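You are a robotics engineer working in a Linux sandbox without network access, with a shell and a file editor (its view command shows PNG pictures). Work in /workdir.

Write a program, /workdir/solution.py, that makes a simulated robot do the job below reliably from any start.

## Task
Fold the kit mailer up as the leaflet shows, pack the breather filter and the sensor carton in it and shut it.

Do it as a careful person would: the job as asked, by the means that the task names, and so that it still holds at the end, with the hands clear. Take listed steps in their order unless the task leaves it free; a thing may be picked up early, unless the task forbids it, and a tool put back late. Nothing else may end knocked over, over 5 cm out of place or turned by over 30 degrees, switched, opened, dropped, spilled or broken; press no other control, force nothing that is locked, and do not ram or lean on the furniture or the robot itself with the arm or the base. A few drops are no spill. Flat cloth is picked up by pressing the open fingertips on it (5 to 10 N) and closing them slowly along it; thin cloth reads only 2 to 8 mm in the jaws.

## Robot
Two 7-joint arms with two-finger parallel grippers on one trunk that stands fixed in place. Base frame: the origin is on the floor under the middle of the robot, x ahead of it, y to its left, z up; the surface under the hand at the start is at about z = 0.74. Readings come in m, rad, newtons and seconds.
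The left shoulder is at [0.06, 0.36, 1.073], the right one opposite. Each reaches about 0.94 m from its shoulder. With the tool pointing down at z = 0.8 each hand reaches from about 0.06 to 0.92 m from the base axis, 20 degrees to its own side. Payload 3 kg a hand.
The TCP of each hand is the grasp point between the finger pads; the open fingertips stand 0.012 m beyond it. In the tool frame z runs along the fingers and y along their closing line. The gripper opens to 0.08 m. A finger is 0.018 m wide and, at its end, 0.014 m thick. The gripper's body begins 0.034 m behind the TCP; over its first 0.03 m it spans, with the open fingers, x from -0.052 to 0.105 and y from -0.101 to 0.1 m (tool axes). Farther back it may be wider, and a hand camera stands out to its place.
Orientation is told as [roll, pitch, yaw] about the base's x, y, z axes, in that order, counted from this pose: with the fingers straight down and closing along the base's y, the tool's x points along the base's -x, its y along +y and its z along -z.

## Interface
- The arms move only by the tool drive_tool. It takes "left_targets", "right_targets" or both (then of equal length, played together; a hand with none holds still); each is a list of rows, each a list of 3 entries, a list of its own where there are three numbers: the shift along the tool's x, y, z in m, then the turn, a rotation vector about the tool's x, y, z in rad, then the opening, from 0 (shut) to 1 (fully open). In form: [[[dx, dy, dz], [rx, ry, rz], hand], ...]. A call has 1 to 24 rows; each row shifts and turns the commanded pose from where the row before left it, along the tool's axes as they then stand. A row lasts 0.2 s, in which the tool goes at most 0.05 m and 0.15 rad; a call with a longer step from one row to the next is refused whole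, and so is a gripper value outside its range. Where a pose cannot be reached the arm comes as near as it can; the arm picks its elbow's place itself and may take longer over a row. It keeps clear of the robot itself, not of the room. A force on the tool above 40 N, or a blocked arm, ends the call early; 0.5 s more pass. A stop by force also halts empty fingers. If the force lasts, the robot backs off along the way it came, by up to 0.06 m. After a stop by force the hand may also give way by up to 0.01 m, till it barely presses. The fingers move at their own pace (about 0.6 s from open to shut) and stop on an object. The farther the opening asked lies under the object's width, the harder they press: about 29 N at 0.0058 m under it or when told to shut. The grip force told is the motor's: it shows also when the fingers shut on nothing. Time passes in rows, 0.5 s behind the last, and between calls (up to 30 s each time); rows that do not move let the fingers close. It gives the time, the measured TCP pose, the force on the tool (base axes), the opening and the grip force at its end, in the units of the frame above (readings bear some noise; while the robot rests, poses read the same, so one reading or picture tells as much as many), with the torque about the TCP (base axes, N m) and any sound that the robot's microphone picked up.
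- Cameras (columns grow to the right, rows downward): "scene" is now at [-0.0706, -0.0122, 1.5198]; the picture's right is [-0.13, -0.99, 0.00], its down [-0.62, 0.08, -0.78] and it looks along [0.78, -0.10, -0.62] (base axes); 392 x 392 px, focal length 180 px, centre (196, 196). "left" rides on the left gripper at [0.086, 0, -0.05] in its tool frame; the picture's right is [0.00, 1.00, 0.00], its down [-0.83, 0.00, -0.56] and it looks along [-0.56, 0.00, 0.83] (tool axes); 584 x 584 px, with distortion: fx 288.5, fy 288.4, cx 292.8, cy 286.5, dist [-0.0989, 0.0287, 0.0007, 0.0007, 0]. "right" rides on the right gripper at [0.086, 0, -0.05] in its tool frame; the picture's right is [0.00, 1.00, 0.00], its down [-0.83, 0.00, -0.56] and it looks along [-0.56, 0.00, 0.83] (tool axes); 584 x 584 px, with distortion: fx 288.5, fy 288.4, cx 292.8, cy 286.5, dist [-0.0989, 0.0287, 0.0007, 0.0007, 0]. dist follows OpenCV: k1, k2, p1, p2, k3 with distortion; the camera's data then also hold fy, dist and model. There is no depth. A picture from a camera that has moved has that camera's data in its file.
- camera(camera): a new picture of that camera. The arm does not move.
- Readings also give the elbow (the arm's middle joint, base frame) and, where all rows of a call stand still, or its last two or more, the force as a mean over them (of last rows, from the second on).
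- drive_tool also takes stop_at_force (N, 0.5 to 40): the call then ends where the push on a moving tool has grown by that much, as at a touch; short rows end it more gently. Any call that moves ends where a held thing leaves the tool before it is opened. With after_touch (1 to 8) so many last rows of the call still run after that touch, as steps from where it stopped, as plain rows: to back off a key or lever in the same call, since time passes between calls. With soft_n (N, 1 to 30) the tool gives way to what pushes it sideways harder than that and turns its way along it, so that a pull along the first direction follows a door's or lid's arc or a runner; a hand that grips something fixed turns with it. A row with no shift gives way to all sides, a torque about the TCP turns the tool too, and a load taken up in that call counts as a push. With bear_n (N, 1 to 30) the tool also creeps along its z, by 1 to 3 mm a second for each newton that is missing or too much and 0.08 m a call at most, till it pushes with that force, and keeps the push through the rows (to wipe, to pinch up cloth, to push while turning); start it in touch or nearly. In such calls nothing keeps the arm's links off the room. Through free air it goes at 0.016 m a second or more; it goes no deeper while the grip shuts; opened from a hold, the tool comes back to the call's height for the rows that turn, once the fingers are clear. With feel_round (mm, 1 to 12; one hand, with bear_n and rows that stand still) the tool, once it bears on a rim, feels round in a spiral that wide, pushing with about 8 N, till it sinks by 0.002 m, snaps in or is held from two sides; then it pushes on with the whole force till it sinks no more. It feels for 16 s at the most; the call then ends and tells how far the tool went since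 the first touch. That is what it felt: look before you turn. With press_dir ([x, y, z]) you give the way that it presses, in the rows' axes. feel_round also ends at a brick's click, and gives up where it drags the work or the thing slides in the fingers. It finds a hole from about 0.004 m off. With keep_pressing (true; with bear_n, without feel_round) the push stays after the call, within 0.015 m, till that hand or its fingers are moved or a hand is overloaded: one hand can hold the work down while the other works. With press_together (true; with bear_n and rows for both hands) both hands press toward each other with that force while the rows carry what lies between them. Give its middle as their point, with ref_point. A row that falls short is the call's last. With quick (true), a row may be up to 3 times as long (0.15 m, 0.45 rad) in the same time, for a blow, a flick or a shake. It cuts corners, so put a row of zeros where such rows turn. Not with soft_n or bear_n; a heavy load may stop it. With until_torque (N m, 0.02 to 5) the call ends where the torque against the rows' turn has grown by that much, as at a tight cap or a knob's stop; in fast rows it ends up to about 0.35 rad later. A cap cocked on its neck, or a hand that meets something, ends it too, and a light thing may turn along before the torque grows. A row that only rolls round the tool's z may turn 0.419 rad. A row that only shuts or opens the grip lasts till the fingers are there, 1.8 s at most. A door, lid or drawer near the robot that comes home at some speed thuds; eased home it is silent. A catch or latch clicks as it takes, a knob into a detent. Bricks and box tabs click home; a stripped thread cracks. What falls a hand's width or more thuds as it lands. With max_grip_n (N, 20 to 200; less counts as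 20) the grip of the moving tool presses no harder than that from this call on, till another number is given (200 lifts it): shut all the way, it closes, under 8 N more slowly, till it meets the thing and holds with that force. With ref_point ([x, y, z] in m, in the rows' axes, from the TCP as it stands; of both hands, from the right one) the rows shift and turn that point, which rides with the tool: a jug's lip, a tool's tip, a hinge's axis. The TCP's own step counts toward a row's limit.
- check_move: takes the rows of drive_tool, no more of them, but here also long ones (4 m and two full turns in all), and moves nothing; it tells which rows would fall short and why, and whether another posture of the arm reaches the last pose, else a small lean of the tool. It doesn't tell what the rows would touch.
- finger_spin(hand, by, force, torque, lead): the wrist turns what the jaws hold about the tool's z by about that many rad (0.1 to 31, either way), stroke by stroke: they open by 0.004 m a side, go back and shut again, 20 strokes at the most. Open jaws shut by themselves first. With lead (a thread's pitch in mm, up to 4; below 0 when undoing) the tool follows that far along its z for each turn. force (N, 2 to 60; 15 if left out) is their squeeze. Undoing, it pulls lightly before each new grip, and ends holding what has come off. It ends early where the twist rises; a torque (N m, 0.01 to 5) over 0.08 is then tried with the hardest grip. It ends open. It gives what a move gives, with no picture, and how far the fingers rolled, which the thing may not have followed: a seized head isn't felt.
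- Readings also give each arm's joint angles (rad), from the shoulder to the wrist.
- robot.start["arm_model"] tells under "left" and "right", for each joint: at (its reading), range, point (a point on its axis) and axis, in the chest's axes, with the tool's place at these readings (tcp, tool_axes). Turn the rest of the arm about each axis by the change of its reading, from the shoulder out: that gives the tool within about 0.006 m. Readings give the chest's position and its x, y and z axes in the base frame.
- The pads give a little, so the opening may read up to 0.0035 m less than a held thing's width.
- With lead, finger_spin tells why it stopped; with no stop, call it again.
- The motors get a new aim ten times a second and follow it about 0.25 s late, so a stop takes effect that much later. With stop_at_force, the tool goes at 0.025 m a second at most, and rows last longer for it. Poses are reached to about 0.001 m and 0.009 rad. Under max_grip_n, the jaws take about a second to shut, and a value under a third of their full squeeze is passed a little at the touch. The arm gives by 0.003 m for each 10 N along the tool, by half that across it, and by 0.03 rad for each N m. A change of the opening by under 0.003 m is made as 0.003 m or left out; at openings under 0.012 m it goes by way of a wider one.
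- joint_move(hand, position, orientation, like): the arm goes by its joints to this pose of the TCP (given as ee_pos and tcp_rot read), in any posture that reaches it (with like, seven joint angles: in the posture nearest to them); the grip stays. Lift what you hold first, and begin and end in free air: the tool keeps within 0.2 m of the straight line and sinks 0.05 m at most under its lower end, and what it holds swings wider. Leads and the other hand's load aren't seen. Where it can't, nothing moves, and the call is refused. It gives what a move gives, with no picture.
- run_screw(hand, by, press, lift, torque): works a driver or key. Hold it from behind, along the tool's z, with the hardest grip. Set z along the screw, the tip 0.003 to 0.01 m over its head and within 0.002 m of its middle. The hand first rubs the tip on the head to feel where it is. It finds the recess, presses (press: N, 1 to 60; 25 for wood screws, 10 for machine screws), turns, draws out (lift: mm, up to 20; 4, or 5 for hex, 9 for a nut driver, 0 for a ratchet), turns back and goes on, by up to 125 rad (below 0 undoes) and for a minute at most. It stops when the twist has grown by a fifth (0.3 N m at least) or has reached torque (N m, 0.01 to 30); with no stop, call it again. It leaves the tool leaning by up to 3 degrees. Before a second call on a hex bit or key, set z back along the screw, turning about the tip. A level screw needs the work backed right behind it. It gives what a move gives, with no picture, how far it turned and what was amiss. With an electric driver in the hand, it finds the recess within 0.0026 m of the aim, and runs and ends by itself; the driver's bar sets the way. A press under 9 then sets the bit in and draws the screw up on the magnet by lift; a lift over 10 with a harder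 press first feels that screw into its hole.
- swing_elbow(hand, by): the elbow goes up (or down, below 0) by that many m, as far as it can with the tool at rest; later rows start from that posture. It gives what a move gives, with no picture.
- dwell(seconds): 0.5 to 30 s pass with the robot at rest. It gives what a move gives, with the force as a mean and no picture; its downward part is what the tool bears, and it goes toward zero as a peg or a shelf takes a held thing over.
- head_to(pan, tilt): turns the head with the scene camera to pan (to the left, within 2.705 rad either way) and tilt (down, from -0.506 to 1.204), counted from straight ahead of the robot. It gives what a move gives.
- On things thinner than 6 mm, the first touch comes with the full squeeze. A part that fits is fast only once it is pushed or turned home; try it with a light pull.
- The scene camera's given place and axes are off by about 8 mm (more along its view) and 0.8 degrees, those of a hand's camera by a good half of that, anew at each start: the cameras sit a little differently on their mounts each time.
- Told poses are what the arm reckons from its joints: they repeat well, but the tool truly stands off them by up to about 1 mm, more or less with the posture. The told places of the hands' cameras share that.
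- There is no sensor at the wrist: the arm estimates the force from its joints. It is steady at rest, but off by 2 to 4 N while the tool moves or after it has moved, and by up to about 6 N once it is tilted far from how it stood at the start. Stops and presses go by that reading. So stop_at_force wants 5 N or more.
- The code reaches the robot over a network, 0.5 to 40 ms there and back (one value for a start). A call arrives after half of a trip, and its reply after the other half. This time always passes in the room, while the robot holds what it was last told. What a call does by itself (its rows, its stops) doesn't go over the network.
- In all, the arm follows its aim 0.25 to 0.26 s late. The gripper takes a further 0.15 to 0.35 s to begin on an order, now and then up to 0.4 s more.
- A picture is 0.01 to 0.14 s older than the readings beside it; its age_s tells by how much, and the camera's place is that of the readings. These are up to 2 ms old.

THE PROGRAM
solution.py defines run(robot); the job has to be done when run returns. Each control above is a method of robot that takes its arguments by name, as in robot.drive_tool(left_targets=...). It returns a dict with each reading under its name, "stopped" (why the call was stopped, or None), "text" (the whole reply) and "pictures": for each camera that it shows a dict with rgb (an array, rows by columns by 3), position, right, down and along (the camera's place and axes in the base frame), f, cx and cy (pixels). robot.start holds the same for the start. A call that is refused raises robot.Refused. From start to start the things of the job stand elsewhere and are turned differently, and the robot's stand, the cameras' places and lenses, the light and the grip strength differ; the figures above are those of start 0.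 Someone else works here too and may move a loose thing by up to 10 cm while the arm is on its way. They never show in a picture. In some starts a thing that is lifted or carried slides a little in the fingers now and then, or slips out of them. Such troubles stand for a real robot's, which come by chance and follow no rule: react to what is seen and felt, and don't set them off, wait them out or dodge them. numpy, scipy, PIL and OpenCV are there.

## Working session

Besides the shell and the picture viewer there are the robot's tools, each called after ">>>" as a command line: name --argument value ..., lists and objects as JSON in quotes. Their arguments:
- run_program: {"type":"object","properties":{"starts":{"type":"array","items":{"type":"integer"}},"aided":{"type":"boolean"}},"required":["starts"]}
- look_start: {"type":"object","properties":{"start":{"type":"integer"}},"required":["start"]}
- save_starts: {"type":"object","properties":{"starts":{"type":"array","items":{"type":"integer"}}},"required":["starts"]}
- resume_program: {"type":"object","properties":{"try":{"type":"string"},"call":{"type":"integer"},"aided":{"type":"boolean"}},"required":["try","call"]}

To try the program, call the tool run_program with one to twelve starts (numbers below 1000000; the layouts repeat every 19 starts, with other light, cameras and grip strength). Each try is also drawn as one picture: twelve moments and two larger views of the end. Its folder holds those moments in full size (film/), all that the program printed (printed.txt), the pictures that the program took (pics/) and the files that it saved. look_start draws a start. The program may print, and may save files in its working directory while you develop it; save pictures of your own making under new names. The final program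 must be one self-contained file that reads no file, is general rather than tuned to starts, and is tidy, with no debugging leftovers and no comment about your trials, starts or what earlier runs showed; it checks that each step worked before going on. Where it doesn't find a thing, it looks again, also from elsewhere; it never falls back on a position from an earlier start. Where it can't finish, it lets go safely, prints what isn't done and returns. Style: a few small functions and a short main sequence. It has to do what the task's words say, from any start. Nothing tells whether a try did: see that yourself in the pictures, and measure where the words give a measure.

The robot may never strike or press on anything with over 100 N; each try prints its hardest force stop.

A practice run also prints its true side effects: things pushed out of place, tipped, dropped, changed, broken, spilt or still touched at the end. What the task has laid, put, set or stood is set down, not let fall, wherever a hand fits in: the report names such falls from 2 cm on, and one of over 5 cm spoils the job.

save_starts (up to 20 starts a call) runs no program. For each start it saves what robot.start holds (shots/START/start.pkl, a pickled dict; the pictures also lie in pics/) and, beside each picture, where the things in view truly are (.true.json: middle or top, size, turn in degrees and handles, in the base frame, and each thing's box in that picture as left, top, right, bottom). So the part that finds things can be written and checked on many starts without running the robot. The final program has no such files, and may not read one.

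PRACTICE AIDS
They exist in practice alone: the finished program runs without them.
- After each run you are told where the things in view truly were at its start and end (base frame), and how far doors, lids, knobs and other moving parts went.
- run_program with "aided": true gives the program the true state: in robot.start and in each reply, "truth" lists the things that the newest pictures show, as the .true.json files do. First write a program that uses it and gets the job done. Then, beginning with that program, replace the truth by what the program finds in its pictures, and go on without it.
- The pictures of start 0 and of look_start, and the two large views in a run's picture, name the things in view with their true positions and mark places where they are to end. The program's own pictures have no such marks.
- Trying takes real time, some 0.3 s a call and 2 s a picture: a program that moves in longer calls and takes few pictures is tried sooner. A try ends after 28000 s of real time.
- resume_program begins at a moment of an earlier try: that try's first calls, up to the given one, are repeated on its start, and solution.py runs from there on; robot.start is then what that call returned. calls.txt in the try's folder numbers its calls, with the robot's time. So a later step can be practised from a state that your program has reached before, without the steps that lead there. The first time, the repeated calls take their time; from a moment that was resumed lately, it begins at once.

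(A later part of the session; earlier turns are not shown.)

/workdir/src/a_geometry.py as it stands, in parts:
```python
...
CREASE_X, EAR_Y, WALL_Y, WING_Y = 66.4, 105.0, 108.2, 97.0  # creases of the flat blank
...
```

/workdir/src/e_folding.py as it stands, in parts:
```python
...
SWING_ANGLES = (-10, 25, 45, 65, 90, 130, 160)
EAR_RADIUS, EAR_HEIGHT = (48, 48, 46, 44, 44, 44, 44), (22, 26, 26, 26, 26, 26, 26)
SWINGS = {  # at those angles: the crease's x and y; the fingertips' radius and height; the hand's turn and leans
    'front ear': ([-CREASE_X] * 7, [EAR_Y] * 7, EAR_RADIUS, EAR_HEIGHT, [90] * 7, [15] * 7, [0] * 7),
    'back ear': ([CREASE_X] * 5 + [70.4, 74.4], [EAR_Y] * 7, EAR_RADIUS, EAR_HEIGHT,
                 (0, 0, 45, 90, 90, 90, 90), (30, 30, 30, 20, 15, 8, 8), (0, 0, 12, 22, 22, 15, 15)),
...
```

>>> resume_program --try "083_start0" --call 137 --aided true

```text
start 0: the program ran to its end; ended at 396 s after 117 calls; force stops 0; side effects: sk box front is still touched; picture: runs/084_start0/film.png
truly, at the start (base frame, m): kit mailer middle [0.53, 0.05, 0.741], turned -93.0 degrees; breather filter middle [0.686, 0.25, 0.76], turned 163.0 degrees; kit mailer inside top [0.534, 0.05, 0.743], turned -93.0 degrees; sensor carton middle [0.662, -0.178, 0.754], turned 0.0 degrees; kit mailer right back ear middle [0.62, -0.089, 0.741], turned to 0.0 degrees (shut 90.0, open 0.0); kit mailer right inner wall middle [0.519, -0.159, 0.741], turned to 0.0 degrees (shut 90.0, open 0.0); kit mailer right wall top middle [0.521, -0.124, 0.741], turned to 0.0 degrees (shut 90.0, open 0.0); kit mailer right lid wing middle [0.72, -0.08, 0.741], turned to 0.0 degrees (shut 90.0, open 0.0); kit mailer right outer wall middle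 [0.523, -0.09, 0.741], turned to 0.0 degrees (shut 90.0, open 0.0); kit mailer left front ear middle [0.44, 0.19, 0.741], turned to -0.0 degrees (shut 90.0, open 0.0); kit mailer left outer wall middle [0.537, 0.19, 0.741], turned to 0.0 degrees (shut 90.0, open 0.0); kit mailer left wall top middle [0.538, 0.225, 0.741], turned to 0.0 degrees (shut 90.0, open 0.0); kit mailer left inner wall middle [0.54, 0.259, 0.741], turned to 0.0 degrees (shut 90.0, open 0.0); kit mailer back wall middle [0.628, 0.045, 0.741], turned to -0.0 degrees (shut 90.0, open 0.0); kit mailer right front ear middle [0.426, -0.08, 0.741], turned to -0.0 degrees (shut 90.0, open 0.0); kit mailer lid middle [0.724, 0.041, 0.741], turned to -0.0 degrees (shut 90.0, open 0.0)
truly, at the end (base frame, m): kit mailer middle [0.528, 0.012, 0.742], turned -91.0 degrees; breather filter middle [0.587, 0.43, 0.76], turned 163.0 degrees; kit mailer inside top [0.532, 0.012, 0.743], turned -91.0 degrees; sensor carton middle [0.588, -0.43, 0.754], turned 0.0 degrees; kit mailer left front ear middle [0.493, 0.118, 0.772], turned to 89.5 degrees (shut 90.0, open 0.0); kit mailer front wall middle [0.462, 0.013, 0.773], turned to 89.7 degrees (shut 90.0, open 0.0); kit mailer left outer wall middle [0.531, 0.152, 0.742], turned to 0.0 degrees (shut 90.0, open 0.0); kit mailer left back ear middle [0.574, 0.119, 0.777], turned to 85.1 degrees (shut 90.0, open 0.0); kit mailer left wall top middle [0.531, 0.187, 0.742], turned to 0.0 degrees (shut 90.0, open 0.0); kit mailer back wall middle [0.601, 0.011, 0.772], turned to 77.8 degrees (shut 90.0, open 0.0); kit mailer right front ear middle [0.49, -0.091, 0.772], turned to 92.4 degrees (shut 90.0, open 0.0); kit mailer left inner wall middle [0.532,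 0.221, 0.742], turned to 0.0 degrees (shut 90.0, open 0.0); kit mailer lid middle [0.606, 0.011, 0.868], turned to 13.5 degrees (shut 90.0, open 0.0); kit mailer left lid wing middle [0.609, 0.131, 0.87], turned to -0.3 degrees (shut 90.0, open 0.0); kit mailer right back ear middle [0.57, -0.097, 0.777], turned to 84.4 degrees (shut 90.0, open 0.0); kit mailer right outer wall middle [0.526, -0.128, 0.742], turned to 0.0 degrees (shut 90.0, open 0.0)
truly, parts that move: kit mailer right back ear turns from 90 (shut) to 0 (open) degrees: 0 at the start, -39.1 to 151.4 on the way, 84.4 at the end; kit mailer right inner wall turns from 90 (shut) to 0 (open) degrees: 0 at the start, 0 to 2.8 on the way, 0.2 at the end; kit mailer right wall top turns from 90 (shut) to 0 (open) degrees: 0 at the start, -0.3 to 1.8 on the way, -0.2 at the end; kit mailer right lid wing turns from 90 (shut) to 0 (open) degrees: 0 at the start, 0 to 0 on the way, -0 at the end; kit mailer right outer wall turns from 90 (shut) to 0 (open) degrees: 0 at the start, -5.5 to 0.5 on the way, 0 at the end; kit mailer left front ear turns from 90 (shut) to 0 (open) degrees: -0 at the start, -8.7 to 163.1 on the way, 89.5 at the end; kit mailer left outer wall turns from 90 (shut) to 0 (open) degrees: 0 at the start, 0 to 0.1 on the way, 0 at the end; kit mailer left wall top turns from 90 (shut) to 0 (open) degrees: 0 at the start, 0 to 0 on the way, 0 at the end
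```

```bash
cd /workdir && ./lg 1 220 | grep -v " items \|home:\|views_from\|press_on\|prise_up"
```

```text
runs/084_start0
== 6 fold the left ears call 137 t=246
  138 take_hold:744 @[428.8  79.6   0.5] r[-77. -60.  44.] F[-1. -0.  0.] NEAR r.body/flap -3
  139 take_hold:745 @[431.6  80.    1.2] r[-67. -60.  44.] F[-3. -0.  0.]
  140 take_hold:746 back=86 front=90 @[428.6  77.6   0.3] r[-67. -60.  44.] F[-2.  0.  0.]
  141 take_hold:747 r[-67. -60.  44.] F[-4. -3. 21.]
  142 slide_to:781 r[-67. -59.  45.] F[-2.  1. -1.]
  143 slide_to:783 @[519.6  13.   -0.2] r[  23. -124.   45.] F[-1.  1.  0.]
  144 slide_to:787 r[-66. -60.  44.] F[-2. -1. 22.]
  147 LOOK [521.3  13.1  -0.1] err [ 1.5  0.1 -0.1] back=89(86) lid=12(14) n=229 1s
  148 stand_by:845 l[-30. 270. 140.] F[ 1. -1. -1.]
  149 fold_ears:856 l[-111.  138.   22.] F[0. 0. 1.]
  150 fold_ears:857 l[-98. 143.  22.] F[ 0. -0.  1.]
  151 fold_ears:857 l[-85. 150.  22.] F[ 0. -1. -2.]
  152 fold_ears:857 lfe=10 l[-73. 153.  24.] F[-1. -1. -0.]
  153 fold_ears:857 lfe=21 l[-64. 155.  25.] F[-0.  0.  1.]
  154 fold_ears:857 lfe=34 l[-54. 153.  25.] F[-1.  0. -2.]
  155 fold_ears:857 lfe=47 l[-45. 149.  26.] F[-1.  1. -0.]
  156 fold_ears:857 lfe=60 l[-36. 142.  26.] F[-1.  0. -0.]
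  157 fold_ears:857 lfe=74 l[-28. 132.  26.] F[-0.  0. -0.]
  158 fold_ears:857 lfe=88 l[-22. 120.  26.] F[ 0.  0. -0.]
  159 fold_ears:857 lfe=101 l[-19. 111.  26.] F[ 1.  1. -0.]
  160 fold_ears:857 lfe=115 l[-19. 100.  26.] F[-1.  1. -2.]
  161 fold_ears:857 lfe=128 l[-20.  89.  27.] F[ 0. -0. -1.]
  162 fold_ears:857 lfe=142 l[-26.  78.  27.] F[ 1.  0. -1.]
  163 fold_ears:857 lfe=156 l[-36.  68.  26.] F[ 2.  0. -1.]
  164 fold_ears:857 lfe=163 l[-41.  65.  27.] F[ 2. -0. -1.]
  166 fold_ears:859 lfe=144 l[-28.  76.  26.] F[ 0. -0. -1.]
  167 fold_ears:859 lfe=107 l[-18. 107.  26.] F[ 0.  0. -1.]
  168 fold_ears:859 lfe=90 l[-30. 135.  26.] F[ 0. -0. -1.]
  169 fold_ears:860 l[-30. 136.  76.] F[ 1. -0. -0.]
  170 stand_by:845 l[-30. 270. 140.] F[ 0.  0. -2.]
  171 fold_ears:856 l[131. 137.  22.] F[ 0. -1. -0.]
  172 fold_ears:857 lbe=-8 l[102. 142.  22.] F[ 0.  0. -1.]
  173 fold_ears:857 lbe=0 l[ 91. 150.  22.] F[ 1.  0. -1.]
  174 fold_ears:857 lbe=10 l[ 79. 154.  24.] F[ 0. -1. -1.]
  175 fold_ears:857 back=89 lbe=17 l[ 68. 156.  25.] F[ 0. -0. -0.]
  176 fold_ears:857 lbe=30 l[ 55. 155.  26.] F[2. 5. 1.]
  177 fold_ears:857 lbe=46 l[ 45. 148.  25.] F[1. 1. 0.]
  178 fold_ears:857 back=84 lbe=62 l[ 37. 143.  25.] F[1. 2. 0.]
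  179 fold_ears:857 lbe=75 l[ 29. 133.  26.] F[0. 2. 0.]
  180 fold_ears:857 lbe=86 l[ 23. 122.  26.] F[0. 1. 1.]
  181 fold_ears:857 lbe=99 l[ 22. 111.  26.] F[-1.  1.  1.]
  182 fold_ears:857 lbe=114 l[ 22. 100.  26.] F[-0.  1. -1.]
  183 fold_ears:857 lbe=130 l[26. 89. 26.] F[-1.  1. -0.]
  184 fold_ears:857 lbe=146 l[34. 78. 26.] F[0. 2. 0.]
  185 fold_ears:857 back=80 lbe=151 @[524.8   9.6  -2.7] l[44. 69. 27.] F[-3.  4.  2.]
  186 fold_ears:857 @[527.2   7.8  -4. ] l[49. 66. 27.] F[-5.  5.  3.]
  188 fold_ears:859 lbe=137 l[36. 76. 26.] F[ 0. -0.  1.] NEAR l.cam/front -4
  189 fold_ears:859 lbe=100 @[524.2   9.8  -2.1] l[ 22. 106.  26.] F[0. 0. 0.]
  190 fold_ears:859 lbe=85 l[ 32. 136.  26.] F[ 0.  1. -0.]
  191 fold_ears:860 l[ 31. 137.  76.] F[0. 1. 0.]
  192 stand_by:845 l[-30. 271. 139.] F[-0. -1. -0.]
  195 LOOK [524.7   8.7  -1.3] err [ 1.3 -2.1  0.5] back=78(78) lid=15(14) lfe=91(90) lbe=91(85) n=269 1s
== 7 fold the right ears call 195 t=320
  196 take_hold:744 l[-76.  58.  43.] F[ 1. -1.  0.]
  197 take_hold:745 l[-65.  59.  43.] F[ 0. -1.  0.]
  198 take_hold:746 l[-67.  59.  43.] F[-2. -0.  0.]
  199 take_hold:747 l[-67.  59.  42.] F[-6.  2. 17.]
  200 let_go:762 r[-68. -55.  44.] F[ 6.  2. -0.]
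  201 let_go:763 r[-67. -56.  44.] F[-0.  0. -1.]
  202 let_go:765 r[-71. -55. 104.] F[-1.  1.  0.]
  203 let_go:766 r[ -47. -184.  143.] F[-2.  0.  1.]
  206 LOOK [526.8   9.9  -2. ] err [ 2.  -0.5 -0.5] back=78(78) lid=14(14) n=253 1s
  207 stand_by:845 r[ -30. -270.  140.] F[0. 0. 1.]
  208 fold_ears:856 r[-113. -139.   22.] F[ 0.  0. -0.]
  209 fold_ears:857 r[-100. -144.   22.] F[-0.  0.  1.]
  210 fold_ears:857 r[ -86. -151.   22.] F[-1.  0.  0.]
  211 fold_ears:857 rfe=3 r[ -74. -154.   23.] F[-2.  1.  0.]
  212 fold_ears:857 rfe=15 @[526.6  11.2  -0.8] r[ -65. -155.   25.] F[-2. -1.  0.]
  213 fold_ears:857 rfe=27 r[ -54. -154.   26.] F[-1. -1.  0.]
  214 fold_ears:857 rfe=40 r[ -46. -149.   26.] F[-1. -1.  0.]
  215 fold_ears:857 rfe=54 r[ -37. -142.   26.] F[-1. -2.  0.]
  216 fold_ears:857 rfe=70 r[ -29. -133.   26.] F[-2. -0.  3.]
  217 fold_ears:857 rfe=86 r[ -24. -121.   26.] F[ 0. -1. -0.]
  218 fold_ears:857 rfe=103 r[ -20. -111.   26.] F[-1. -2.  0.]
  219 fold_ears:857 rfe=119 r[ -20. -100.   25.] F[-1. -2.  1.]
  220 fold_ears:857 rfe=132 r[-22. -89.  26.] F[ 0. -1.  2.]
  221 fold_ears:857 rfe=146 r[-28. -78.  27.] F[-0. -2.  1.]
  222 fold_ears:857 rfe=161 r[-38. -69.  26.] F[ 0. -0. -1.]
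  223 fold_ears:857 rfe=168 r[-43. -65.  27.] F[-0.  0. -0.]
  225 fold_ears:859 rfe=148 r[-29. -77.  26.] F[-1.  0.  0.] NEAR r.body/front -3
  226 fold_ears:859 rfe=109 r[ -20. -107.   26.] F[1. 0. 1.]
  227 fold_ears:859 rfe=92 r[ -32. -136.   26.] F[ 1.  2. -1.]
  228 fold_ears:860 r[ -32. -136.   76.] F[-0.  0. -0.]
  229 stand_by:845 r[ -31. -270.  140.] F[1. 1. 0.]
  230 fold_ears:856 r[ 130. -138.   22.] F[0. 1. 1.]
  231 fold_ears:857 rbe=-1 back=84 r[ 100. -143.   21.] F[-1. -1.  1.]
  232 fold_ears:857 rbe=6 back=87 r[  89. -150.   22.] F[-0. -0.  1.]
  233 fold_ears:857 rbe=14 r[  78. -154.   24.] F[1. 1. 1.]
  234 fold_ears:857 rbe=21 back=90 r[  66. -156.   25.] F[ 1. -0. -1.]
  235 fold_ears:857 rbe=34 r[  54. -154.   26.] F[-1. -3.  0.]
  236 fold_ears:857 rbe=48 back=87 r[  43. -148.   26.] F[-1. -0.  1.]
  237 fold_ears:857 rbe=60 r[  35. -143.   25.] F[-1. -1.  1.]
  238 fold_ears:857 rbe=73 back=84 r[  28. -134.   26.] F[-0. -2.  1.]
  239 fold_ears:857 rbe=86 r[  22. -122.   26.] F[-1. -1. -0.]
  240 fold_ears:857 rbe=97 r[  20. -111.   25.] F[ 0. -1.  0.]
  241 fold_ears:857 rbe=112 r[  21. -100.   26.] F[-0.  0. -1.]
  242 fold_ears:857 rbe=127 r[ 25. -89.  25.] F[-0. -2. -0.]
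  243 fold_ears:857 rbe=143 r[ 33. -78.  26.] F[-1. -1.  0.]
  244 fold_ears:857 rbe=150 back=80 @[530.2  13.6   0.5] r[ 43. -70.  26.] F[-4. -2.  3.]
  245 fold_ears:857 @[532.6  15.6   1.9] r[ 48. -67.  26.] F[-6. -3.  3.]
  247 fold_ears:859 rbe=138 @[529.8  13.2   0. ] r[ 34. -77.  25.] F[-1. -0.  2.] NEAR r.cam/front -4
  248 fold_ears:859 rbe=100 r[  20. -107.   25.] F[ 1.  0. -1.]
  249 fold_ears:859 rbe=84 r[  30. -136.   26.] F[0. 1. 0.]
  250 fold_ears:860 r[  30. -137.   75.] F[-1.  0. -1.]
  251 stand_by:845 r[ -31. -270.  140.] F[-0.  2. -0.]
  254 LOOK [530.   13.7  -1.4] err [ 1.8  1.7 -0.4] back=78(78) lid=14(14) rfe=91(92) rbe=91(84) n=310 1s
== 8 lock the right side wall call 254 t=396
```

```bash
cd /workdir && python3 - <<'EOF'
p='src/e_folding.py'; s=open(p).read()
s=s.replace("(22, 26, 26, 26, 26, 26, 26)","(22, 26, 26, 26, 29, 34, 34)")
s=s.replace("[CREASE_X] * 5 + [70.4, 74.4]","[CREASE_X] * 7")
open(p,'w').write(s)
EOF
./mk2 from=083_start0:6 last=11 v=lock
```

```text
resume at call 137
```

>>> resume_program --try "083_start0" --call 137 --aided true

```text
start 0: the program ran to its end; ended at 422 s after 84 calls; force stops 0; side effects: sk box front is still touched; sk box right front ear is still touched; picture: runs/085_start0/film.png
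truly, at the start (base frame, m): kit mailer middle [0.53, 0.05, 0.741], turned -93.0 degrees; breather filter middle [0.686, 0.25, 0.76], turned 163.0 degrees; kit mailer inside top [0.534, 0.05, 0.743], turned -93.0 degrees; sensor carton middle [0.662, -0.178, 0.754], turned 0.0 degrees; kit mailer right back ear middle [0.62, -0.089, 0.741], turned to 0.0 degrees (shut 90.0, open 0.0); kit mailer right inner wall middle [0.519, -0.159, 0.741], turned to 0.0 degrees (shut 90.0, open 0.0); kit mailer right wall top middle [0.521, -0.124, 0.741], turned to 0.0 degrees (shut 90.0, open 0.0); kit mailer right lid wing middle [0.72, -0.08, 0.741], turned to 0.0 degrees (shut 90.0, open 0.0); kit mailer right outer wall middle [0.523, -0.09, 0.741], turned to 0.0 degrees (shut 90.0, open 0.0); kit mailer left front ear middle [0.44, 0.19, 0.741], turned to -0.0 degrees (shut 90.0, open 0.0); kit mailer left outer wall middle [0.537, 0.19, 0.741], turned to 0.0 degrees (shut 90.0, open 0.0); kit mailer left wall top middle [0.538, 0.225, 0.741], turned to 0.0 degrees (shut 90.0, open 0.0); kit mailer left inner wall middle [0.54, 0.259, 0.741], turned to 0.0 degrees (shut 90.0, open 0.0); kit mailer back wall middle [0.628, 0.045, 0.741], turned to -0.0 degrees (shut 90.0, open 0.0); kit mailer right front ear middle [0.426, -0.08, 0.741], turned to -0.0 degrees (shut 90.0, open 0.0); kit mailer lid middle [0.724, 0.041, 0.741], turned to -0.0 degrees (shut 90.0, open 0.0)
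truly, at the end (base frame, m): kit mailer middle [0.526, 0.015, 0.742], turned -90.0 degrees; breather filter middle [0.587, 0.43, 0.76], turned 163.0 degrees; kit mailer inside top [0.53, 0.015, 0.743], turned -90.0 degrees; sensor carton middle [0.588, -0.43, 0.754], turned 0.0 degrees; kit mailer right front ear middle [0.489, -0.09, 0.772], turned to 90.0 degrees (shut 90.0, open 0.0); kit mailer left front ear middle [0.489, 0.12, 0.772], turned to 89.2 degrees (shut 90.0, open 0.0); kit mailer right outer wall middle [0.526, -0.125, 0.742], turned to 0.0 degrees (shut 90.0, open 0.0); kit mailer front wall middle [0.459, 0.015, 0.773], turned to 89.7 degrees (shut 90.0, open 0.0); kit mailer right back ear middle [0.566, -0.094, 0.775], turned to 83.6 degrees (shut 90.0, open 0.0); kit mailer right wall top middle [0.526, -0.16, 0.742], turned to 6.1 degrees (shut 90.0, open 0.0); kit mailer left outer wall middle [0.526, 0.155, 0.742], turned to 0.0 degrees (shut 90.0, open 0.0); kit mailer right inner wall middle [0.526, -0.194, 0.745], turned to -1.6 degrees (shut 90.0, open 0.0); kit mailer left back ear middle [0.566, 0.121, 0.775], turned to 86.1 degrees (shut 90.0, open 0.0); kit mailer left wall top middle [0.526, 0.189, 0.742], turned to 0.0 degrees (shut 90.0, open 0.0); kit mailer back wall middle [0.596, 0.015, 0.773], turned to 84.3 degrees (shut 90.0, open 0.0); kit mailer right lid wing middle [0.607, -0.106, 0.87], turned to -1.0 degrees (shut 90.0, open 0.0)
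truly, parts that move: kit mailer right back ear turns from 90 (shut) to 0 (open) degrees: 0 at the start, -16.2 to 153.3 on the way, 83.6 at the end; kit mailer right inner wall turns from 90 (shut) to 0 (open) degrees: 0 at the start, -1.6 to 0.8 on the way, -1.6 at the end; kit mailer right wall top turns from 90 (shut) to 0 (open) degrees: 0 at the start, -0.2 to 6.5 on the way, 6.1 at the end; kit mailer right lid wing turns from 90 (shut) to 0 (open) degrees: 0 at the start, -1 to 0.1 on the way, -1 at the end; kit mailer right outer wall turns from 90 (shut) to 0 (open) degrees: 0 at the start, 0 to 0.2 on the way, 0 at the end; kit mailer left front ear turns from 90 (shut) to 0 (open) degrees: -0 at the start, -8.7 to 163.6 on the way, 89.2 at the end; kit mailer left outer wall turns from 90 (shut) to 0 (open) degrees: 0 at the start, 0 to 0.1 on the way, 0 at the end; kit mailer left wall top turns from 90 (shut) to 0 (open) degrees: 0 at the start, 0 to 0 on the way, 0 at the end
lock the right side wall: the jaws missed the card
```

```bash
cd /workdir && ./lg 1 220 | grep -v " items \|home:\|views_from\|press_on\|stand_by"
```

```text
runs/085_start0
== 6 fold the left ears call 137 t=246
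  138 take_hold:744 @[428.8  79.6   0.5] r[-77. -60.  44.] F[-1. -0.  0.] NEAR r.body/flap -3
  139 take_hold:745 @[431.8  80.    1. ] r[-67. -60.  44.] F[-2. -0.  1.]
  140 take_hold:746 back=86 front=90 @[428.8  78.4   0.5] r[-67. -60.  44.] F[-3. -1.  4.]
  143 slide_to:783 @[519.6  13.   -0.2] r[  23. -125.   45.] F[-1.  2.  0.]
  147 LOOK [521.2  13.4  -0.2] err [ 1.   0.4 -0.2] back=88(86) lid=12(14) n=229 1s
  151 fold_ears:857 lfe=162 l[-40.  65.  34.] F[ 1.  1. -1.]
  153 fold_ears:859 lfe=89 l[-30. 136.  27.] F[ 0. -2. -0.]
  158 fold_ears:857 back=76 lbe=158 l[44. 66. 34.] F[0. 0. 1.]
  160 fold_ears:859 lbe=86 l[ 32. 137.  26.] F[-0.  1. -0.]
  165 LOOK [522.3  12.1  -0.2] err [ 1.5 -1.1  0.3] back=76(76) lid=14(13) lfe=93(89) lbe=93(86) n=283 1s
== 7 fold the right ears call 165 t=304
  168 take_hold:746 @[521.8  13.   -1. ] l[-66.  60.  42.] F[-2.  0. -0.]
  176 LOOK [525.   12.6  -0.8] err [ 1.6 -0.2 -0.5] back=76(76) lid=15(13) n=248 1s
  180 fold_ears:857 rfe=168 @[525.8  14.4   0.5] r[-43. -65.  34.] F[ 0. -1.  1.]
  182 fold_ears:859 rfe=92 r[ -32. -135.   27.] F[1. 1. 1.]
  187 fold_ears:857 rbe=153 r[ 42. -66.  34.] F[-1.  0.  1.]
  189 fold_ears:859 rbe=84 r[  31. -137.   26.] F[-2.  1.  1.]
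  194 LOOK [528.3  15.6  -0.4] err [ 2.5  1.4 -0.4] back=76(76) lid=14(13) rfe=92(92) rbe=90(84) n=308 2s
== 8 lock the right side wall call 194 t=366
  196 right_back_wall:889 r[  29. -105.   40.] F[-1.  0.  1.]
  197 right_back_wall:891 rbe=90 r[  28. -106.   40.] F[ 0. -0.  1.]
  198 right_back_wall:892 back=82 r[  22. -105.   36.] F[-3. -5. 17.]
  199 right_back_wall:893 back=70 r[  27. -105.   43.] F[-2. -5. 34.]
  201 right_back_wall:895 back=90 @[528.4  15.    0.8] r[  19. -105.   28.] F[-3.  2.  1.]
  202 right_back_wall:896 rbe=84 back=85 r[  21. -105.   28.] F[ 0. -0.  1.] NEAR r.body/lid -0 NEAR r.link/flap -25
  203 right_back_wall:897 lid=-1 r[  21. -105.   98.] F[-0. -0.  0.] NEAR r.link/flap -15
  205 prise_up:641 r[ -36. -262.    3.] F[-1. -0.  0.]
  206 prise_up:643 r[ -36. -262.    1.] F[-3. -1.  6.]
  207 prise_up:645 r[ -35. -254.    2.] F[ -0. -11.   1.]
  208 prise_up:646 r[ -35. -253.    4.] F[ 0. -9. -0.]
  209 prise_up:647 rt=6 @[526.2  14.8   0. ] r[ -35. -199.   97.] F[-0.  1. -1.]
  211 roll_side:918 r[ -35. -275.   97.] F[-1.  1. -0.]
  212 roll_side:920 r[ -35. -272.    7.] F[-2.  0.  2.]
  213 roll_side:921 r[ -35. -137.  106.] F[-1.  1.  1.]
  214 roll_side:922 r[ -35. -103.  109.] F[-1.  1.  1.]
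  215 roll_side:923 r[ -35. -131.  109.] F[0. 1. 1.]
  216 roll_side:924 r[ -35. -101.   71.] F[-1.  1. -1.]
  217 roll_side:925 r[-35. -95.  30.] F[ 1. -0.  1.]
  218 roll_side:926 r[ -36. -103.   26.] F[-1.  0.  0.]
  219 seat_tabs:935 r[ -36. -106.   26.] F[-0. -4.  2.]
  220 seat_tabs:936 r[ -36. -106.   26.] F[ 0. -3.  1.]
PRINT lock the right side wall: the jaws missed the card
  220 WITHDRAW
```

```bash
cd /workdir; ls; wc -l src/*.py dev/hook.py; cat mk2; cat lg
```

```text
dev
lg
mk
mk2
pics
runs
shots
solution.py
src
start0
  130 src/a_geometry.py
  125 src/b_arms.py
  173 src/c_eyes.py
  186 src/d_job.py
  410 src/e_folding.py
   62 src/f_main.py
  124 dev/hook.py
 1210 total
#!/usr/bin/env python3
"""mk2 [final] [last=N] [retry] [from=RUN:step] [v=word,word]"""
import sys,glob,base64,pickle,ast
a=dict((x.split('=',1)+[True])[:2] for x in sys.argv[1:])
s=''.join(open(f).read() for f in sorted(glob.glob('/workdir/src/*.py')))
if 'final' not in a:
    state=None
    if 'from' in a:
        r,k=a['from'].split(':'); raw=open(glob.glob(f'/workdir/runs/{r}*/state{k}.pkl')[0],'rb').read(); state=base64.b64encode(raw).decode(); print('resume at call',pickle.loads(raw)['n'])
    s+=open('/workdir/dev/hook.py').read()+f"STATE={state!r}\nLAST={int(a.get('last',99))}\nRETRY={'retry' in a}\nCHUNK={a.get('chunk','').split(',')!r}\nVERBOSE=lambda step: any(w in step for w in {str(a.get('v','#')).split(',')!r})\n"
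    if 'extra' in a: s+=open(a['extra']).read()
ast.parse(s); open('/workdir/solution.py','w').write(s)
#!/bin/bash
cd /workdir; for D in $(ls -d runs/* | tail -${1:-1}); do echo $D; cat $D/log.txt | cut -c1-${2:-220}; grep -A12 Traceback $D/printed.txt; done
```

```bash
cd /workdir; cat src/a_geometry.py src/b_arms.py
```

```text
"""Fold the kit mailer, pack the filter and the carton in it and shut it.

Lengths are in mm and angles in degrees.  The steps are written in the mailer's own frame: its origin is
on the table under the middle of the floor panel, x leads toward the lid, y to the left and z up.
"""
import re

import cv2
import numpy as np
from scipy.optimize import least_squares
from scipy.spatial.transform import Rotation


class Failed(Exception):
    """A step did not work and could not be put right."""


# ---------------------------------------------------------------- geometry

def V(*numbers):
    return np.array(numbers, float)


def rot(axis, angle):
    return Rotation.from_euler(axis, angle, degrees=True).as_matrix()


def sin(angle):
    return np.sin(np.radians(angle))


def cos(angle):
    return np.cos(np.radians(angle))


def bearing(x, y):
    return np.degrees(np.arctan2(y, x))


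def blend(at, stations, *rows):
    """Each row's value between its stations."""
    return [np.interp(at, stations, row) for row in rows]


TABLE = 740.0
UP = V(0, 0, 1)
HANDS = ('left', 'right')
SIDE = {'left': 1, 'right': -1}
OTHER = {'left': 'right', 'right': 'left'}
DOWN = np.diag([-1.0, 1.0, -1.0])                           # fingers down, closing along y
ACROSS = {h: rot('z', -90 * SIDE[h]) @ DOWN for h in HANDS}  # fingers down, closing along x, camera outward
TIP = 12                                                    # the fingertips' reach beyond the TCP
FINGER = 14                                                 # a fingertip's thickness
CARD = 3
CREASE_X, EAR_Y, WALL_Y, WING_Y = 66.4, 105.0, 108.2, 97.0  # creases of the flat blank
LID_X, FLAP_X, END_X = 129.4, 259.0, 315.0


def blank_panels():
    """Each panel's parent, a point of its crease, the way it leads from there and its outline, lying flat."""
    def mirrored(*half):
        return list(half) + [(x, -y) for x, y in half[::-1]]

    panels = {
        'floor': (None, None, None, mirrored((-CREASE_X, WALL_Y), (CREASE_X, WALL_Y))),
        'front': ('floor', (-CREASE_X, 0), (-1, 0), mirrored((-CREASE_X, EAR_Y), (-LID_X, EAR_Y))),
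        'back': ('floor', (CREASE_X, 0), (1, 0), mirrored((CREASE_X, EAR_Y), (LID_X, EAR_Y))),
        'lid': ('back', (LID_X, 0), (1, 0), mirrored((LID_X, WING_Y), (FLAP_X, WING_Y))),
        'flap': ('lid', (FLAP_X, 0), (1, 0), mirrored((FLAP_X, 92), (296, 92), (310, 86), (END_X, 72))),
    }
    ear = [(68, EAR_Y), (68, 166), (111, 166), (125, 140), (127, EAR_Y)]
    for hand, s in SIDE.items():
        for name, parent, outline in (
                ('front ear', 'front', [(-x, y) for x, y in ear]),
                ('back ear', 'back', ear),
                ('outer', 'floor', [(-66, WALL_Y), (-66, 171.2), (66, 171.2), (66, WALL_Y)]),
                ('top', hand + ' outer', [(-66, 171.2), (-63, 178.2), (63, 178.2), (66, 171.2)]),
                ('inner', hand + ' top', [(-63, 178.2), (-60.5, 238), (60.5, 238), (63, 178.2)]),
                ('wing', 'lid', [(131, WING_Y), (137, 115), (157, 134), (185, 150), (233, 150), (251, WING_Y)])):
            panels[f'{hand} {name}'] = (parent, (0, s * outline[0][1]), (0, s), [(x, s * y) for x, y in outline])
    return panels


PANELS = blank_panels()


def folded(panel, points, angles):
    """Where points of a panel, given on the flat blank, are when the creases stand at these angles."""
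    points = np.array(points, float)
    while panel != 'floor':
        parent, crease, way, _ = PANELS[panel]
        if angles.get(panel):
            centre = V(*crease, CARD / 2)
            turn = Rotation.from_rotvec(V(way[1], -way[0], 0) * np.radians(angles[panel]))
            points = (points - centre) @ turn.as_matrix().T + centre
        panel = parent
    return points


def to_base(place, points):
    """From the frame of a mailer at place (x, y, turn) to the robot's base frame."""
    return np.asarray(points, float) @ rot('z', place[2]).T + V(place[0], place[1], TABLE)


def from_base(place, points):
    return (np.asarray(points, float) - V(place[0], place[1], TABLE)) @ rot('z', place[2])


def pose(point, axes, opening=None, at=(0, 0, TIP)):
    """The hand's pose with its own point `at` on `point`; with no opening given the fingers stay."""
    return V(*point) - axes @ V(*at), axes, opening


def shifted(old, by):
    return old[0] + V(*by), old[1], old[2]


def raised_to(height, old):
    """The pose lifted, if need be, till fingers, body and camera are that high above the table."""
    point, axes, opening = old
    parts = (((0, 0, 3), (9, opening / 2 + FINGER, 9)), ((0, 0, -20), (10, opening / 2 + 26, 14)),
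             ((0, 0, -73), (22, 102, 39)), ((90, 0, -68), (17, 13, 17)))
    lowest = point[2] + min(axes[2] @ centre - np.abs(axes[2]) @ size for centre, size in parts)
    return shifted(old, UP * max(0, height - lowest))


def arc(crease, way, radius, angle):
    """A point of a panel that has swung up from the table by that angle."""
    return V(*crease, CARD / 2) + radius * (V(*way, 0) * cos(angle) + UP * sin(angle))


# ---------------------------------------------------------------- arms

ELBOW_OUT = [-1.74, 0.85, 1.73, 2.41, -0.95, 1.15, -0.98]  # a posture that keeps the forearm off the lid


class Arms:
    """Moves the hands through poses given in the mailer's frame."""

    def __init__(self, robot):
        self.robot = robot
        self.reading = dict(robot.start)
        self.place = V(0, 0, 0)
        self.clicks = 0
        self.aim = {h: (*self.measured(h), min(self.width(h), 80)) for h in HANDS}

    def call(self, control, **arguments):
        reply = getattr(self.robot, control)(**arguments)
        self.reading.update(reply)
        self.clicks += sum(line.count('click') for line in reply['text'].splitlines() if line.startswith('heard'))
        return reply

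    def measured(self, hand):
        axes = Rotation.from_euler('xyz', self.reading[hand + '_tcp_rot']).as_matrix() @ DOWN
        return V(*self.reading[hand + '_ee_pos']) * 1e3, axes

    def width(self, hand):
        return self.reading[hand + '_gripper_width'] * 1e3

    def force(self, hand):
        return V(*self.reading[hand + '_wrist_force']) @ rot('z', self.place[2])

    def pose(self, hand):
        point, axes, opening = self.aim[hand]
        return from_base(self.place, point), rot('z', -self.place[2]) @ axes, opening

    def height(self, hand):
        """How high the fingertips really are above the table."""
        point, axes = self.measured(hand)
        return point[2] + TIP * axes[2, 2] - TABLE

    def settle(self, hand):
        """Count on from where the hand really is."""
        self.aim[hand] = (*self.measured(hand), self.aim[hand][2])

    def plan(self, paths, step, turn):
        """Rows for each hand, and for each row the number of the pose that it leads to."""
        rows, leads_to = {h: [] for h in paths}, []
        for number, poses in enumerate(zip(*paths.values())):
            legs = {}
            for hand, (point, axes, opening) in zip(paths, poses):
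                start, start_axes, held = self.aim[hand]
                self.aim[hand] = (point, axes, held if opening is None else opening)
                legs[hand] = (start_axes, point - start, Rotation.from_matrix(start_axes.T @ axes).as_rotvec())
            count = max(1, *(int(np.ceil(max(np.linalg.norm(shift) / step, np.degrees(np.linalg.norm(spin)) / turn) - 1e-6))
                             for _, shift, spin in legs.values()))
            for hand, (axes, shift, spin) in legs.items():
                for k in range(count):
                    now = axes @ Rotation.from_rotvec(spin * k / count).as_matrix()
                    rows[hand].append([(shift @ now / count / 1e3).tolist(), (spin / count).tolist(), self.aim[hand][2] / 80])
            leads_to += [number] * count
        return rows, leads_to

    def drive(self, paths, step, turn, **options):
        """Returns None, or the number of the pose on the way to which the robot stopped."""
        rows, leads_to = self.plan(paths, step, turn)
        for first in range(0, len(leads_to), 24):
            reply = self.call('drive_tool', **{h + '_targets': rows[h][first:first + 24] for h in paths}, **options)
            if reply['stopped']:
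                row = re.search(r'in row (\d+)', reply['text'])
                return leads_to[min(first + (int(row[1]) - 1 if row else 0), len(leads_to) - 1)]
        return None

    def in_base(self, path):
        return [(to_base(self.place, point), rot('z', self.place[2]) @ axes, opening)
                for point, axes, opening in (path if isinstance(path, list) else [path])]

    def move_both(self, paths, step=40, turn=7.5):
        """Lead the hands through their poses, at most `step` mm and `turn` degrees a row; go on after a stop."""
        paths = {hand: self.in_base(path) for hand, path in paths.items()}
        for _ in range(3):
            count = len(next(iter(paths.values())))
            stopped_at = self.drive(paths, step, turn)
            if stopped_at is None:
                if all(np.linalg.norm(self.measured(h)[0] - self.aim[h][0]) < 18 for h in paths):
                    return
                break
            paths = {h: paths[h][stopped_at:] if h in paths else [self.aim[h]] * (count - stopped_at) for h in HANDS}
            for hand in HANDS:
                self.settle(hand)
        raise Failed('a hand did not get to its place')

    def move(self, hand, path, step=40, turn=7.5):
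        self.move_both({hand: path}, step, turn)

    def attempt(self, hand, path, step=40, **options):
        """Like move, but a stop (a touch, or a thing that slips out) ends it; tells whether it went through."""
        if self.drive({hand: self.in_base(path)}, step, 7.5, **options) is None:
            return True
        self.settle(hand)
        return False

    def nudge(self, hand, by, step=15):
        self.move(hand, shifted(self.pose(hand), by), step)

    def grip(self, hand, opening, **options):
        self.attempt(hand, (*self.pose(hand)[:2], opening), **options)

    def pinch(self, hand, layers=1):
        """Shut the jaws and make sure that so many layers of card lie between them."""
        self.grip(hand, 0)
        if abs(self.width(hand) - layers * CARD) > 1.8:
            raise Failed('the jaws missed the card')

    def wait(self, seconds):
        self.call('dwell', seconds=seconds)

    def home(self, *hands):
        """Out to the side, with the elbow swung outward."""
        points = {hand: V(520, 400 * SIDE[hand], TABLE + 260) for hand in hands}
        self.drive({hand: [(points[hand], self.aim[hand][1], None)] for hand in hands}, 45, 8)
        for hand in hands:
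            self.call('joint_move', hand=hand, position=(points[hand] / 1e3).tolist(), like=ELBOW_OUT,
                      orientation=Rotation.from_matrix(ACROSS[hand] @ DOWN.T).as_euler('xyz').tolist())
            self.settle(hand)
```

```bash
cd /workdir; cat src/c_eyes.py
```

```text
# ---------------------------------------------------------------- pictures

class View:
    """A picture, its camera, and its pixels sorted by colour."""

    def __init__(self, camera, picture):
        self.camera = camera
        self.position = V(*picture['position']) * 1e3
        self.axes = np.array([picture['right'], picture['down'], picture['along']]).T
        self.focal = V(picture['f'], picture.get('fy', picture['f']))
        self.centre = V(picture['cx'], picture['cy']) - 0.5
        self.distortion = picture.get('dist', np.zeros(5))
        red, green, blue = np.log(cv2.GaussianBlur(picture['rgb'].astype('f4'), (0, 0), 0.7) + 6).transpose(2, 0, 1)
        self.warmth = red - green
        self.blueness = blue - green - np.median((blue - green)[self.warmth <= np.percentile(self.warmth, 15)])
        self.card = (self.warmth - self.blueness > 0.15) & (self.warmth > -0.05)
        self.table = (self.warmth < -0.08) & (self.blueness < 0.16)
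        self.blue = (self.blueness > 0.18) & (self.blueness - self.warmth > 0.4)

    def project(self, points, mount):
        """Pixels of points in the base frame; mount says how the camera sits off its told place and axes."""
        local = ((points - self.position) @ self.axes - mount[:3]) @ Rotation.from_rotvec(np.radians(mount[3:])).as_matrix()
        x, y = np.moveaxis(np.clip(local[..., :2] / np.maximum(local[..., 2:], 1), -3, 3), -1, 0)
        k1, k2, p1, p2, _ = self.distortion
        r = x * x + y * y
        bulge = 1 + k1 * r + k2 * r * r
        return np.stack([x * bulge + 2 * p1 * x * y + p2 * (r + 2 * x * x),
                         y * bulge + 2 * p2 * x * y + p1 * (r + 2 * y * y)], -1) * self.focal + self.centre


def sample(image, pixels):
    pixels = pixels.astype('f4')
    return cv2.remap(image.astype('f4'), pixels[..., 0], pixels[..., 1], cv2.INTER_LINEAR)


def rim(outline):
    """Points along a panel's outline on both its faces, and the outline's direction at each."""
    points, ways = [], []
    for a, b in zip(np.array(outline, float), np.roll(outline, -1, 0)):
        length = np.linalg.norm(b - a)
        count = max(1, round(length / 7))
        points += [a + (b - a) * (k + 0.5) / count for k in range(count)]
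        ways += [V(*(b - a) / length, 0)] * count
    return np.array([[(x, y, z) for x, y in points] for z in (0, CARD)]), np.array(ways)


RIMS = {name: rim(panel[3]) for name, panel in PANELS.items()}
CORNERS = {name: np.array([(x, y, z) for x, y in panel[3] for z in (0, CARD)]) for name, panel in PANELS.items()}
PLACE = ('x', 'y', 'turn')
ITEMS = {'carton': (28, (45, 28)), 'filter': (40, (48, 40))}  # height; width as it stands, and fallen over


class Mailer(dict):
    """What is known of the mailer: its place, the angles of its creases, and how the cameras sit."""

    def __missing__(self, key):
        return 0

    def place(self):
        return V(*(self[key] for key in PLACE))

    def mount(self, camera):
        return V(*(self[camera, k] for k in range(6)))

    def pixels(self, view, panel, points):
        return view.project(to_base(self.place(), folded(panel, points, self)), self.mount(view.camera))

    def silhouette(self, view):
        mask = np.zeros(view.card.shape, np.uint8)
        for panel in PANELS:
            pixels = self.pixels(view, panel, np.vstack([CORNERS[panel], *RIMS[panel][0]]))
            cv2.fillConvexPoly(mask, cv2.convexHull((pixels * 16).round().astype('i4')), 1, shift=4)
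        return mask

    def edges(self, view, reach):
        """The outline's points that stand against the table, each with the pixel where the card ends."""
        mask, found = self.silhouette(view), []
        offsets = np.arange(-reach - 3, reach + 3.1, 0.5)
        for panel, (faces, ways) in RIMS.items():
            pixels = self.pixels(view, panel, faces)
            normals = (self.pixels(view, panel, faces[0] + ways) - pixels[0]) @ [[0, 1], [-1, 0]]
            normals /= np.linalg.norm(normals, axis=1, keepdims=True) + 1e-9
            normals *= np.sign(((pixels.mean(0) - pixels.mean((0, 1))) * normals).sum(1))[:, None]
            outer = (pixels * normals).sum(2).argmax(0), np.arange(len(ways))
            lines = pixels[outer][:, None] + offsets[:, None] * normals[:, None]
            drop = -np.diff(sample(view.warmth, lines))
            ends = (sample(view.card, lines)[:, :-11] > 0.5) & (sample(view.table, lines)[:, 11:] > 0.5)
            score = drop[:, 5:-5] * ends
            best = score.argmax(1) + 5
            free = (sample(mask, lines)[:, offsets >= 2] < 0.5).all(1)
            for k in np.flatnonzero(free & (score.max(1) > 0.015)):
                near = slice(best[k] - 3, best[k] + 4)
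                offset = np.average(offsets[near] + 0.25, weights=np.maximum(drop[k, near], 0))
                found.append((panel, faces[outer][k], normals[k], pixels[outer][k] + offset * normals[k]))
        groups = {panel: [edge[1:] for edge in found if edge[0] == panel] for panel in PANELS}
        return [(view, panel, *map(np.array, zip(*group))) for panel, group in groups.items() if group]

    def fit(self, views, spreads, reaches=(14, 7, 4, 3)):
        """Refine the figures named in spreads on the outline; returns how many of its points then agree."""
        keys, prior = list(spreads), V(*(self[key] for key in spreads))

        def misfit(values):
            self.update(zip(keys, values))
            gaps = [((self.pixels(view, panel, points) - seen) * normals).sum(1) + self[view.camera, 'blur']
                    for view, panel, points, normals, seen in edges]
            return np.concatenate(gaps + [(values - prior) / V(*spreads.values())])

        values = prior
        for reach in reaches:
            edges = [edge for view in views for edge in self.edges(view, reach if view.camera != 'scene' else max(2, reach // 3))]
            values = least_squares(misfit, values + 1e-3, loss='cauchy', f_scale=reach / 5, x_scale=V(*spreads.values()), max_nfev=12).x
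            gaps = misfit(values)[:-len(keys)]
        return int((np.abs(gaps) < 1).sum())

    def overlap(self, views):
        """How much card, less table, the silhouette covers."""
        return sum(int(view.card[mask].sum()) - int(view.table[mask].sum())
                   for view in views for mask in [self.silhouette(view) > 0])

    def scan(self, views, key, span):
        """Change one figure, by up to span either way, if that plainly suits the pictures better."""
        now = self[key]
        self[key] = now + max(np.linspace(-span, span, 13),
                              key=lambda by: Mailer({**self, key: now + by}).overlap(views) - 60 * abs(by / span) ** 0.5)

    def from_above(self, view, colour, height, grid):
        """A colour class of the picture, laid on the plane at that height; grid holds x and y in the base frame."""
        return sample(colour, view.project(np.dstack([*grid, np.full(grid[0].shape, TABLE + height)]), self.mount(view.camera)))


def find_blank(mailer, view):
    """Lay the flat blank's shape, turned all ways, over the card that the scene camera sees."""
    cell = 4
    grid = np.mgrid[-150:1250:cell, -750:750:cell]
    card = mailer.from_above(view, view.card, CARD, grid)
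    best = (-np.inf,)
    for turn in range(-120, 240, 3):
        shape = np.zeros((171, 171), np.uint8)
        for panel in PANELS:
            outline = (CORNERS[panel] @ rot('z', turn).T)[::2, 1::-1] / cell + 85
            cv2.fillPoly(shape, [(outline * 16).astype('i4')], 1, shift=4)
        margin = cv2.dilate(shape, np.ones((11, 11))) - shape
        _, score, _, (column, row) = cv2.minMaxLoc(cv2.matchTemplate(card, (shape - 1.0 * margin).astype('f4'), cv2.TM_CCORR))
        best = max(best, (score / shape.sum(), *grid[:, row + 85, column + 85], turn))
    mailer.update(zip(PLACE, best[1:]))
    return best[0] > 0.6


def near_edge(mailer, views):
    """The x of the table's near edge: where, coming from the robot, the green begins."""
    grid = np.mgrid[100:520:1, -400:400:10]
    green = sum(mailer.from_above(view, view.table, 0, grid).mean(1) for view in views)
    return 100 + 20 + np.correlate(green, np.repeat([-1, 1], 20)).argmax()


def find_items(mailer, view):
    """The blue things in a hand camera's picture, by name: x, y, the turn of the long side, and the width."""
    grid = np.mgrid[150:1050:1.5, -750:750:1.5]
    found = {}
    for name, (height, widths) in ITEMS.items():
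        blue = cv2.morphologyEx((mailer.from_above(view, view.blue, height, grid) > 0.5).astype('u1'), cv2.MORPH_OPEN, np.ones((2, 2)))
        blueness = mailer.from_above(view, view.blueness, height, grid)
        count, blobs = cv2.connectedComponents(cv2.dilate(blue, np.ones((27, 27))))
        for cells in sorted(((blobs == k) & (blue > 0) for k in range(1, count)), key=np.sum):
            (x, y), (a, b), turn = cv2.minAreaRect(grid[:, cells].T.astype('f4'))
            length, width, turn = (a, b, turn) if a > b else (b, a, turn + 90)
            if 22 < width < 75 and 40 < length < 115 and (np.percentile(blueness[cells], 90) > 0.45) == (name == 'filter'):
                upright_filter = name == 'filter' and cells.sum() * 1.5 ** 2 > 1400
                width = widths[0] if upright_filter else min(widths, key=lambda known: abs(known - width))
                found[name] = V(x, y, 0 if upright_filter else turn, width)
    return found
```

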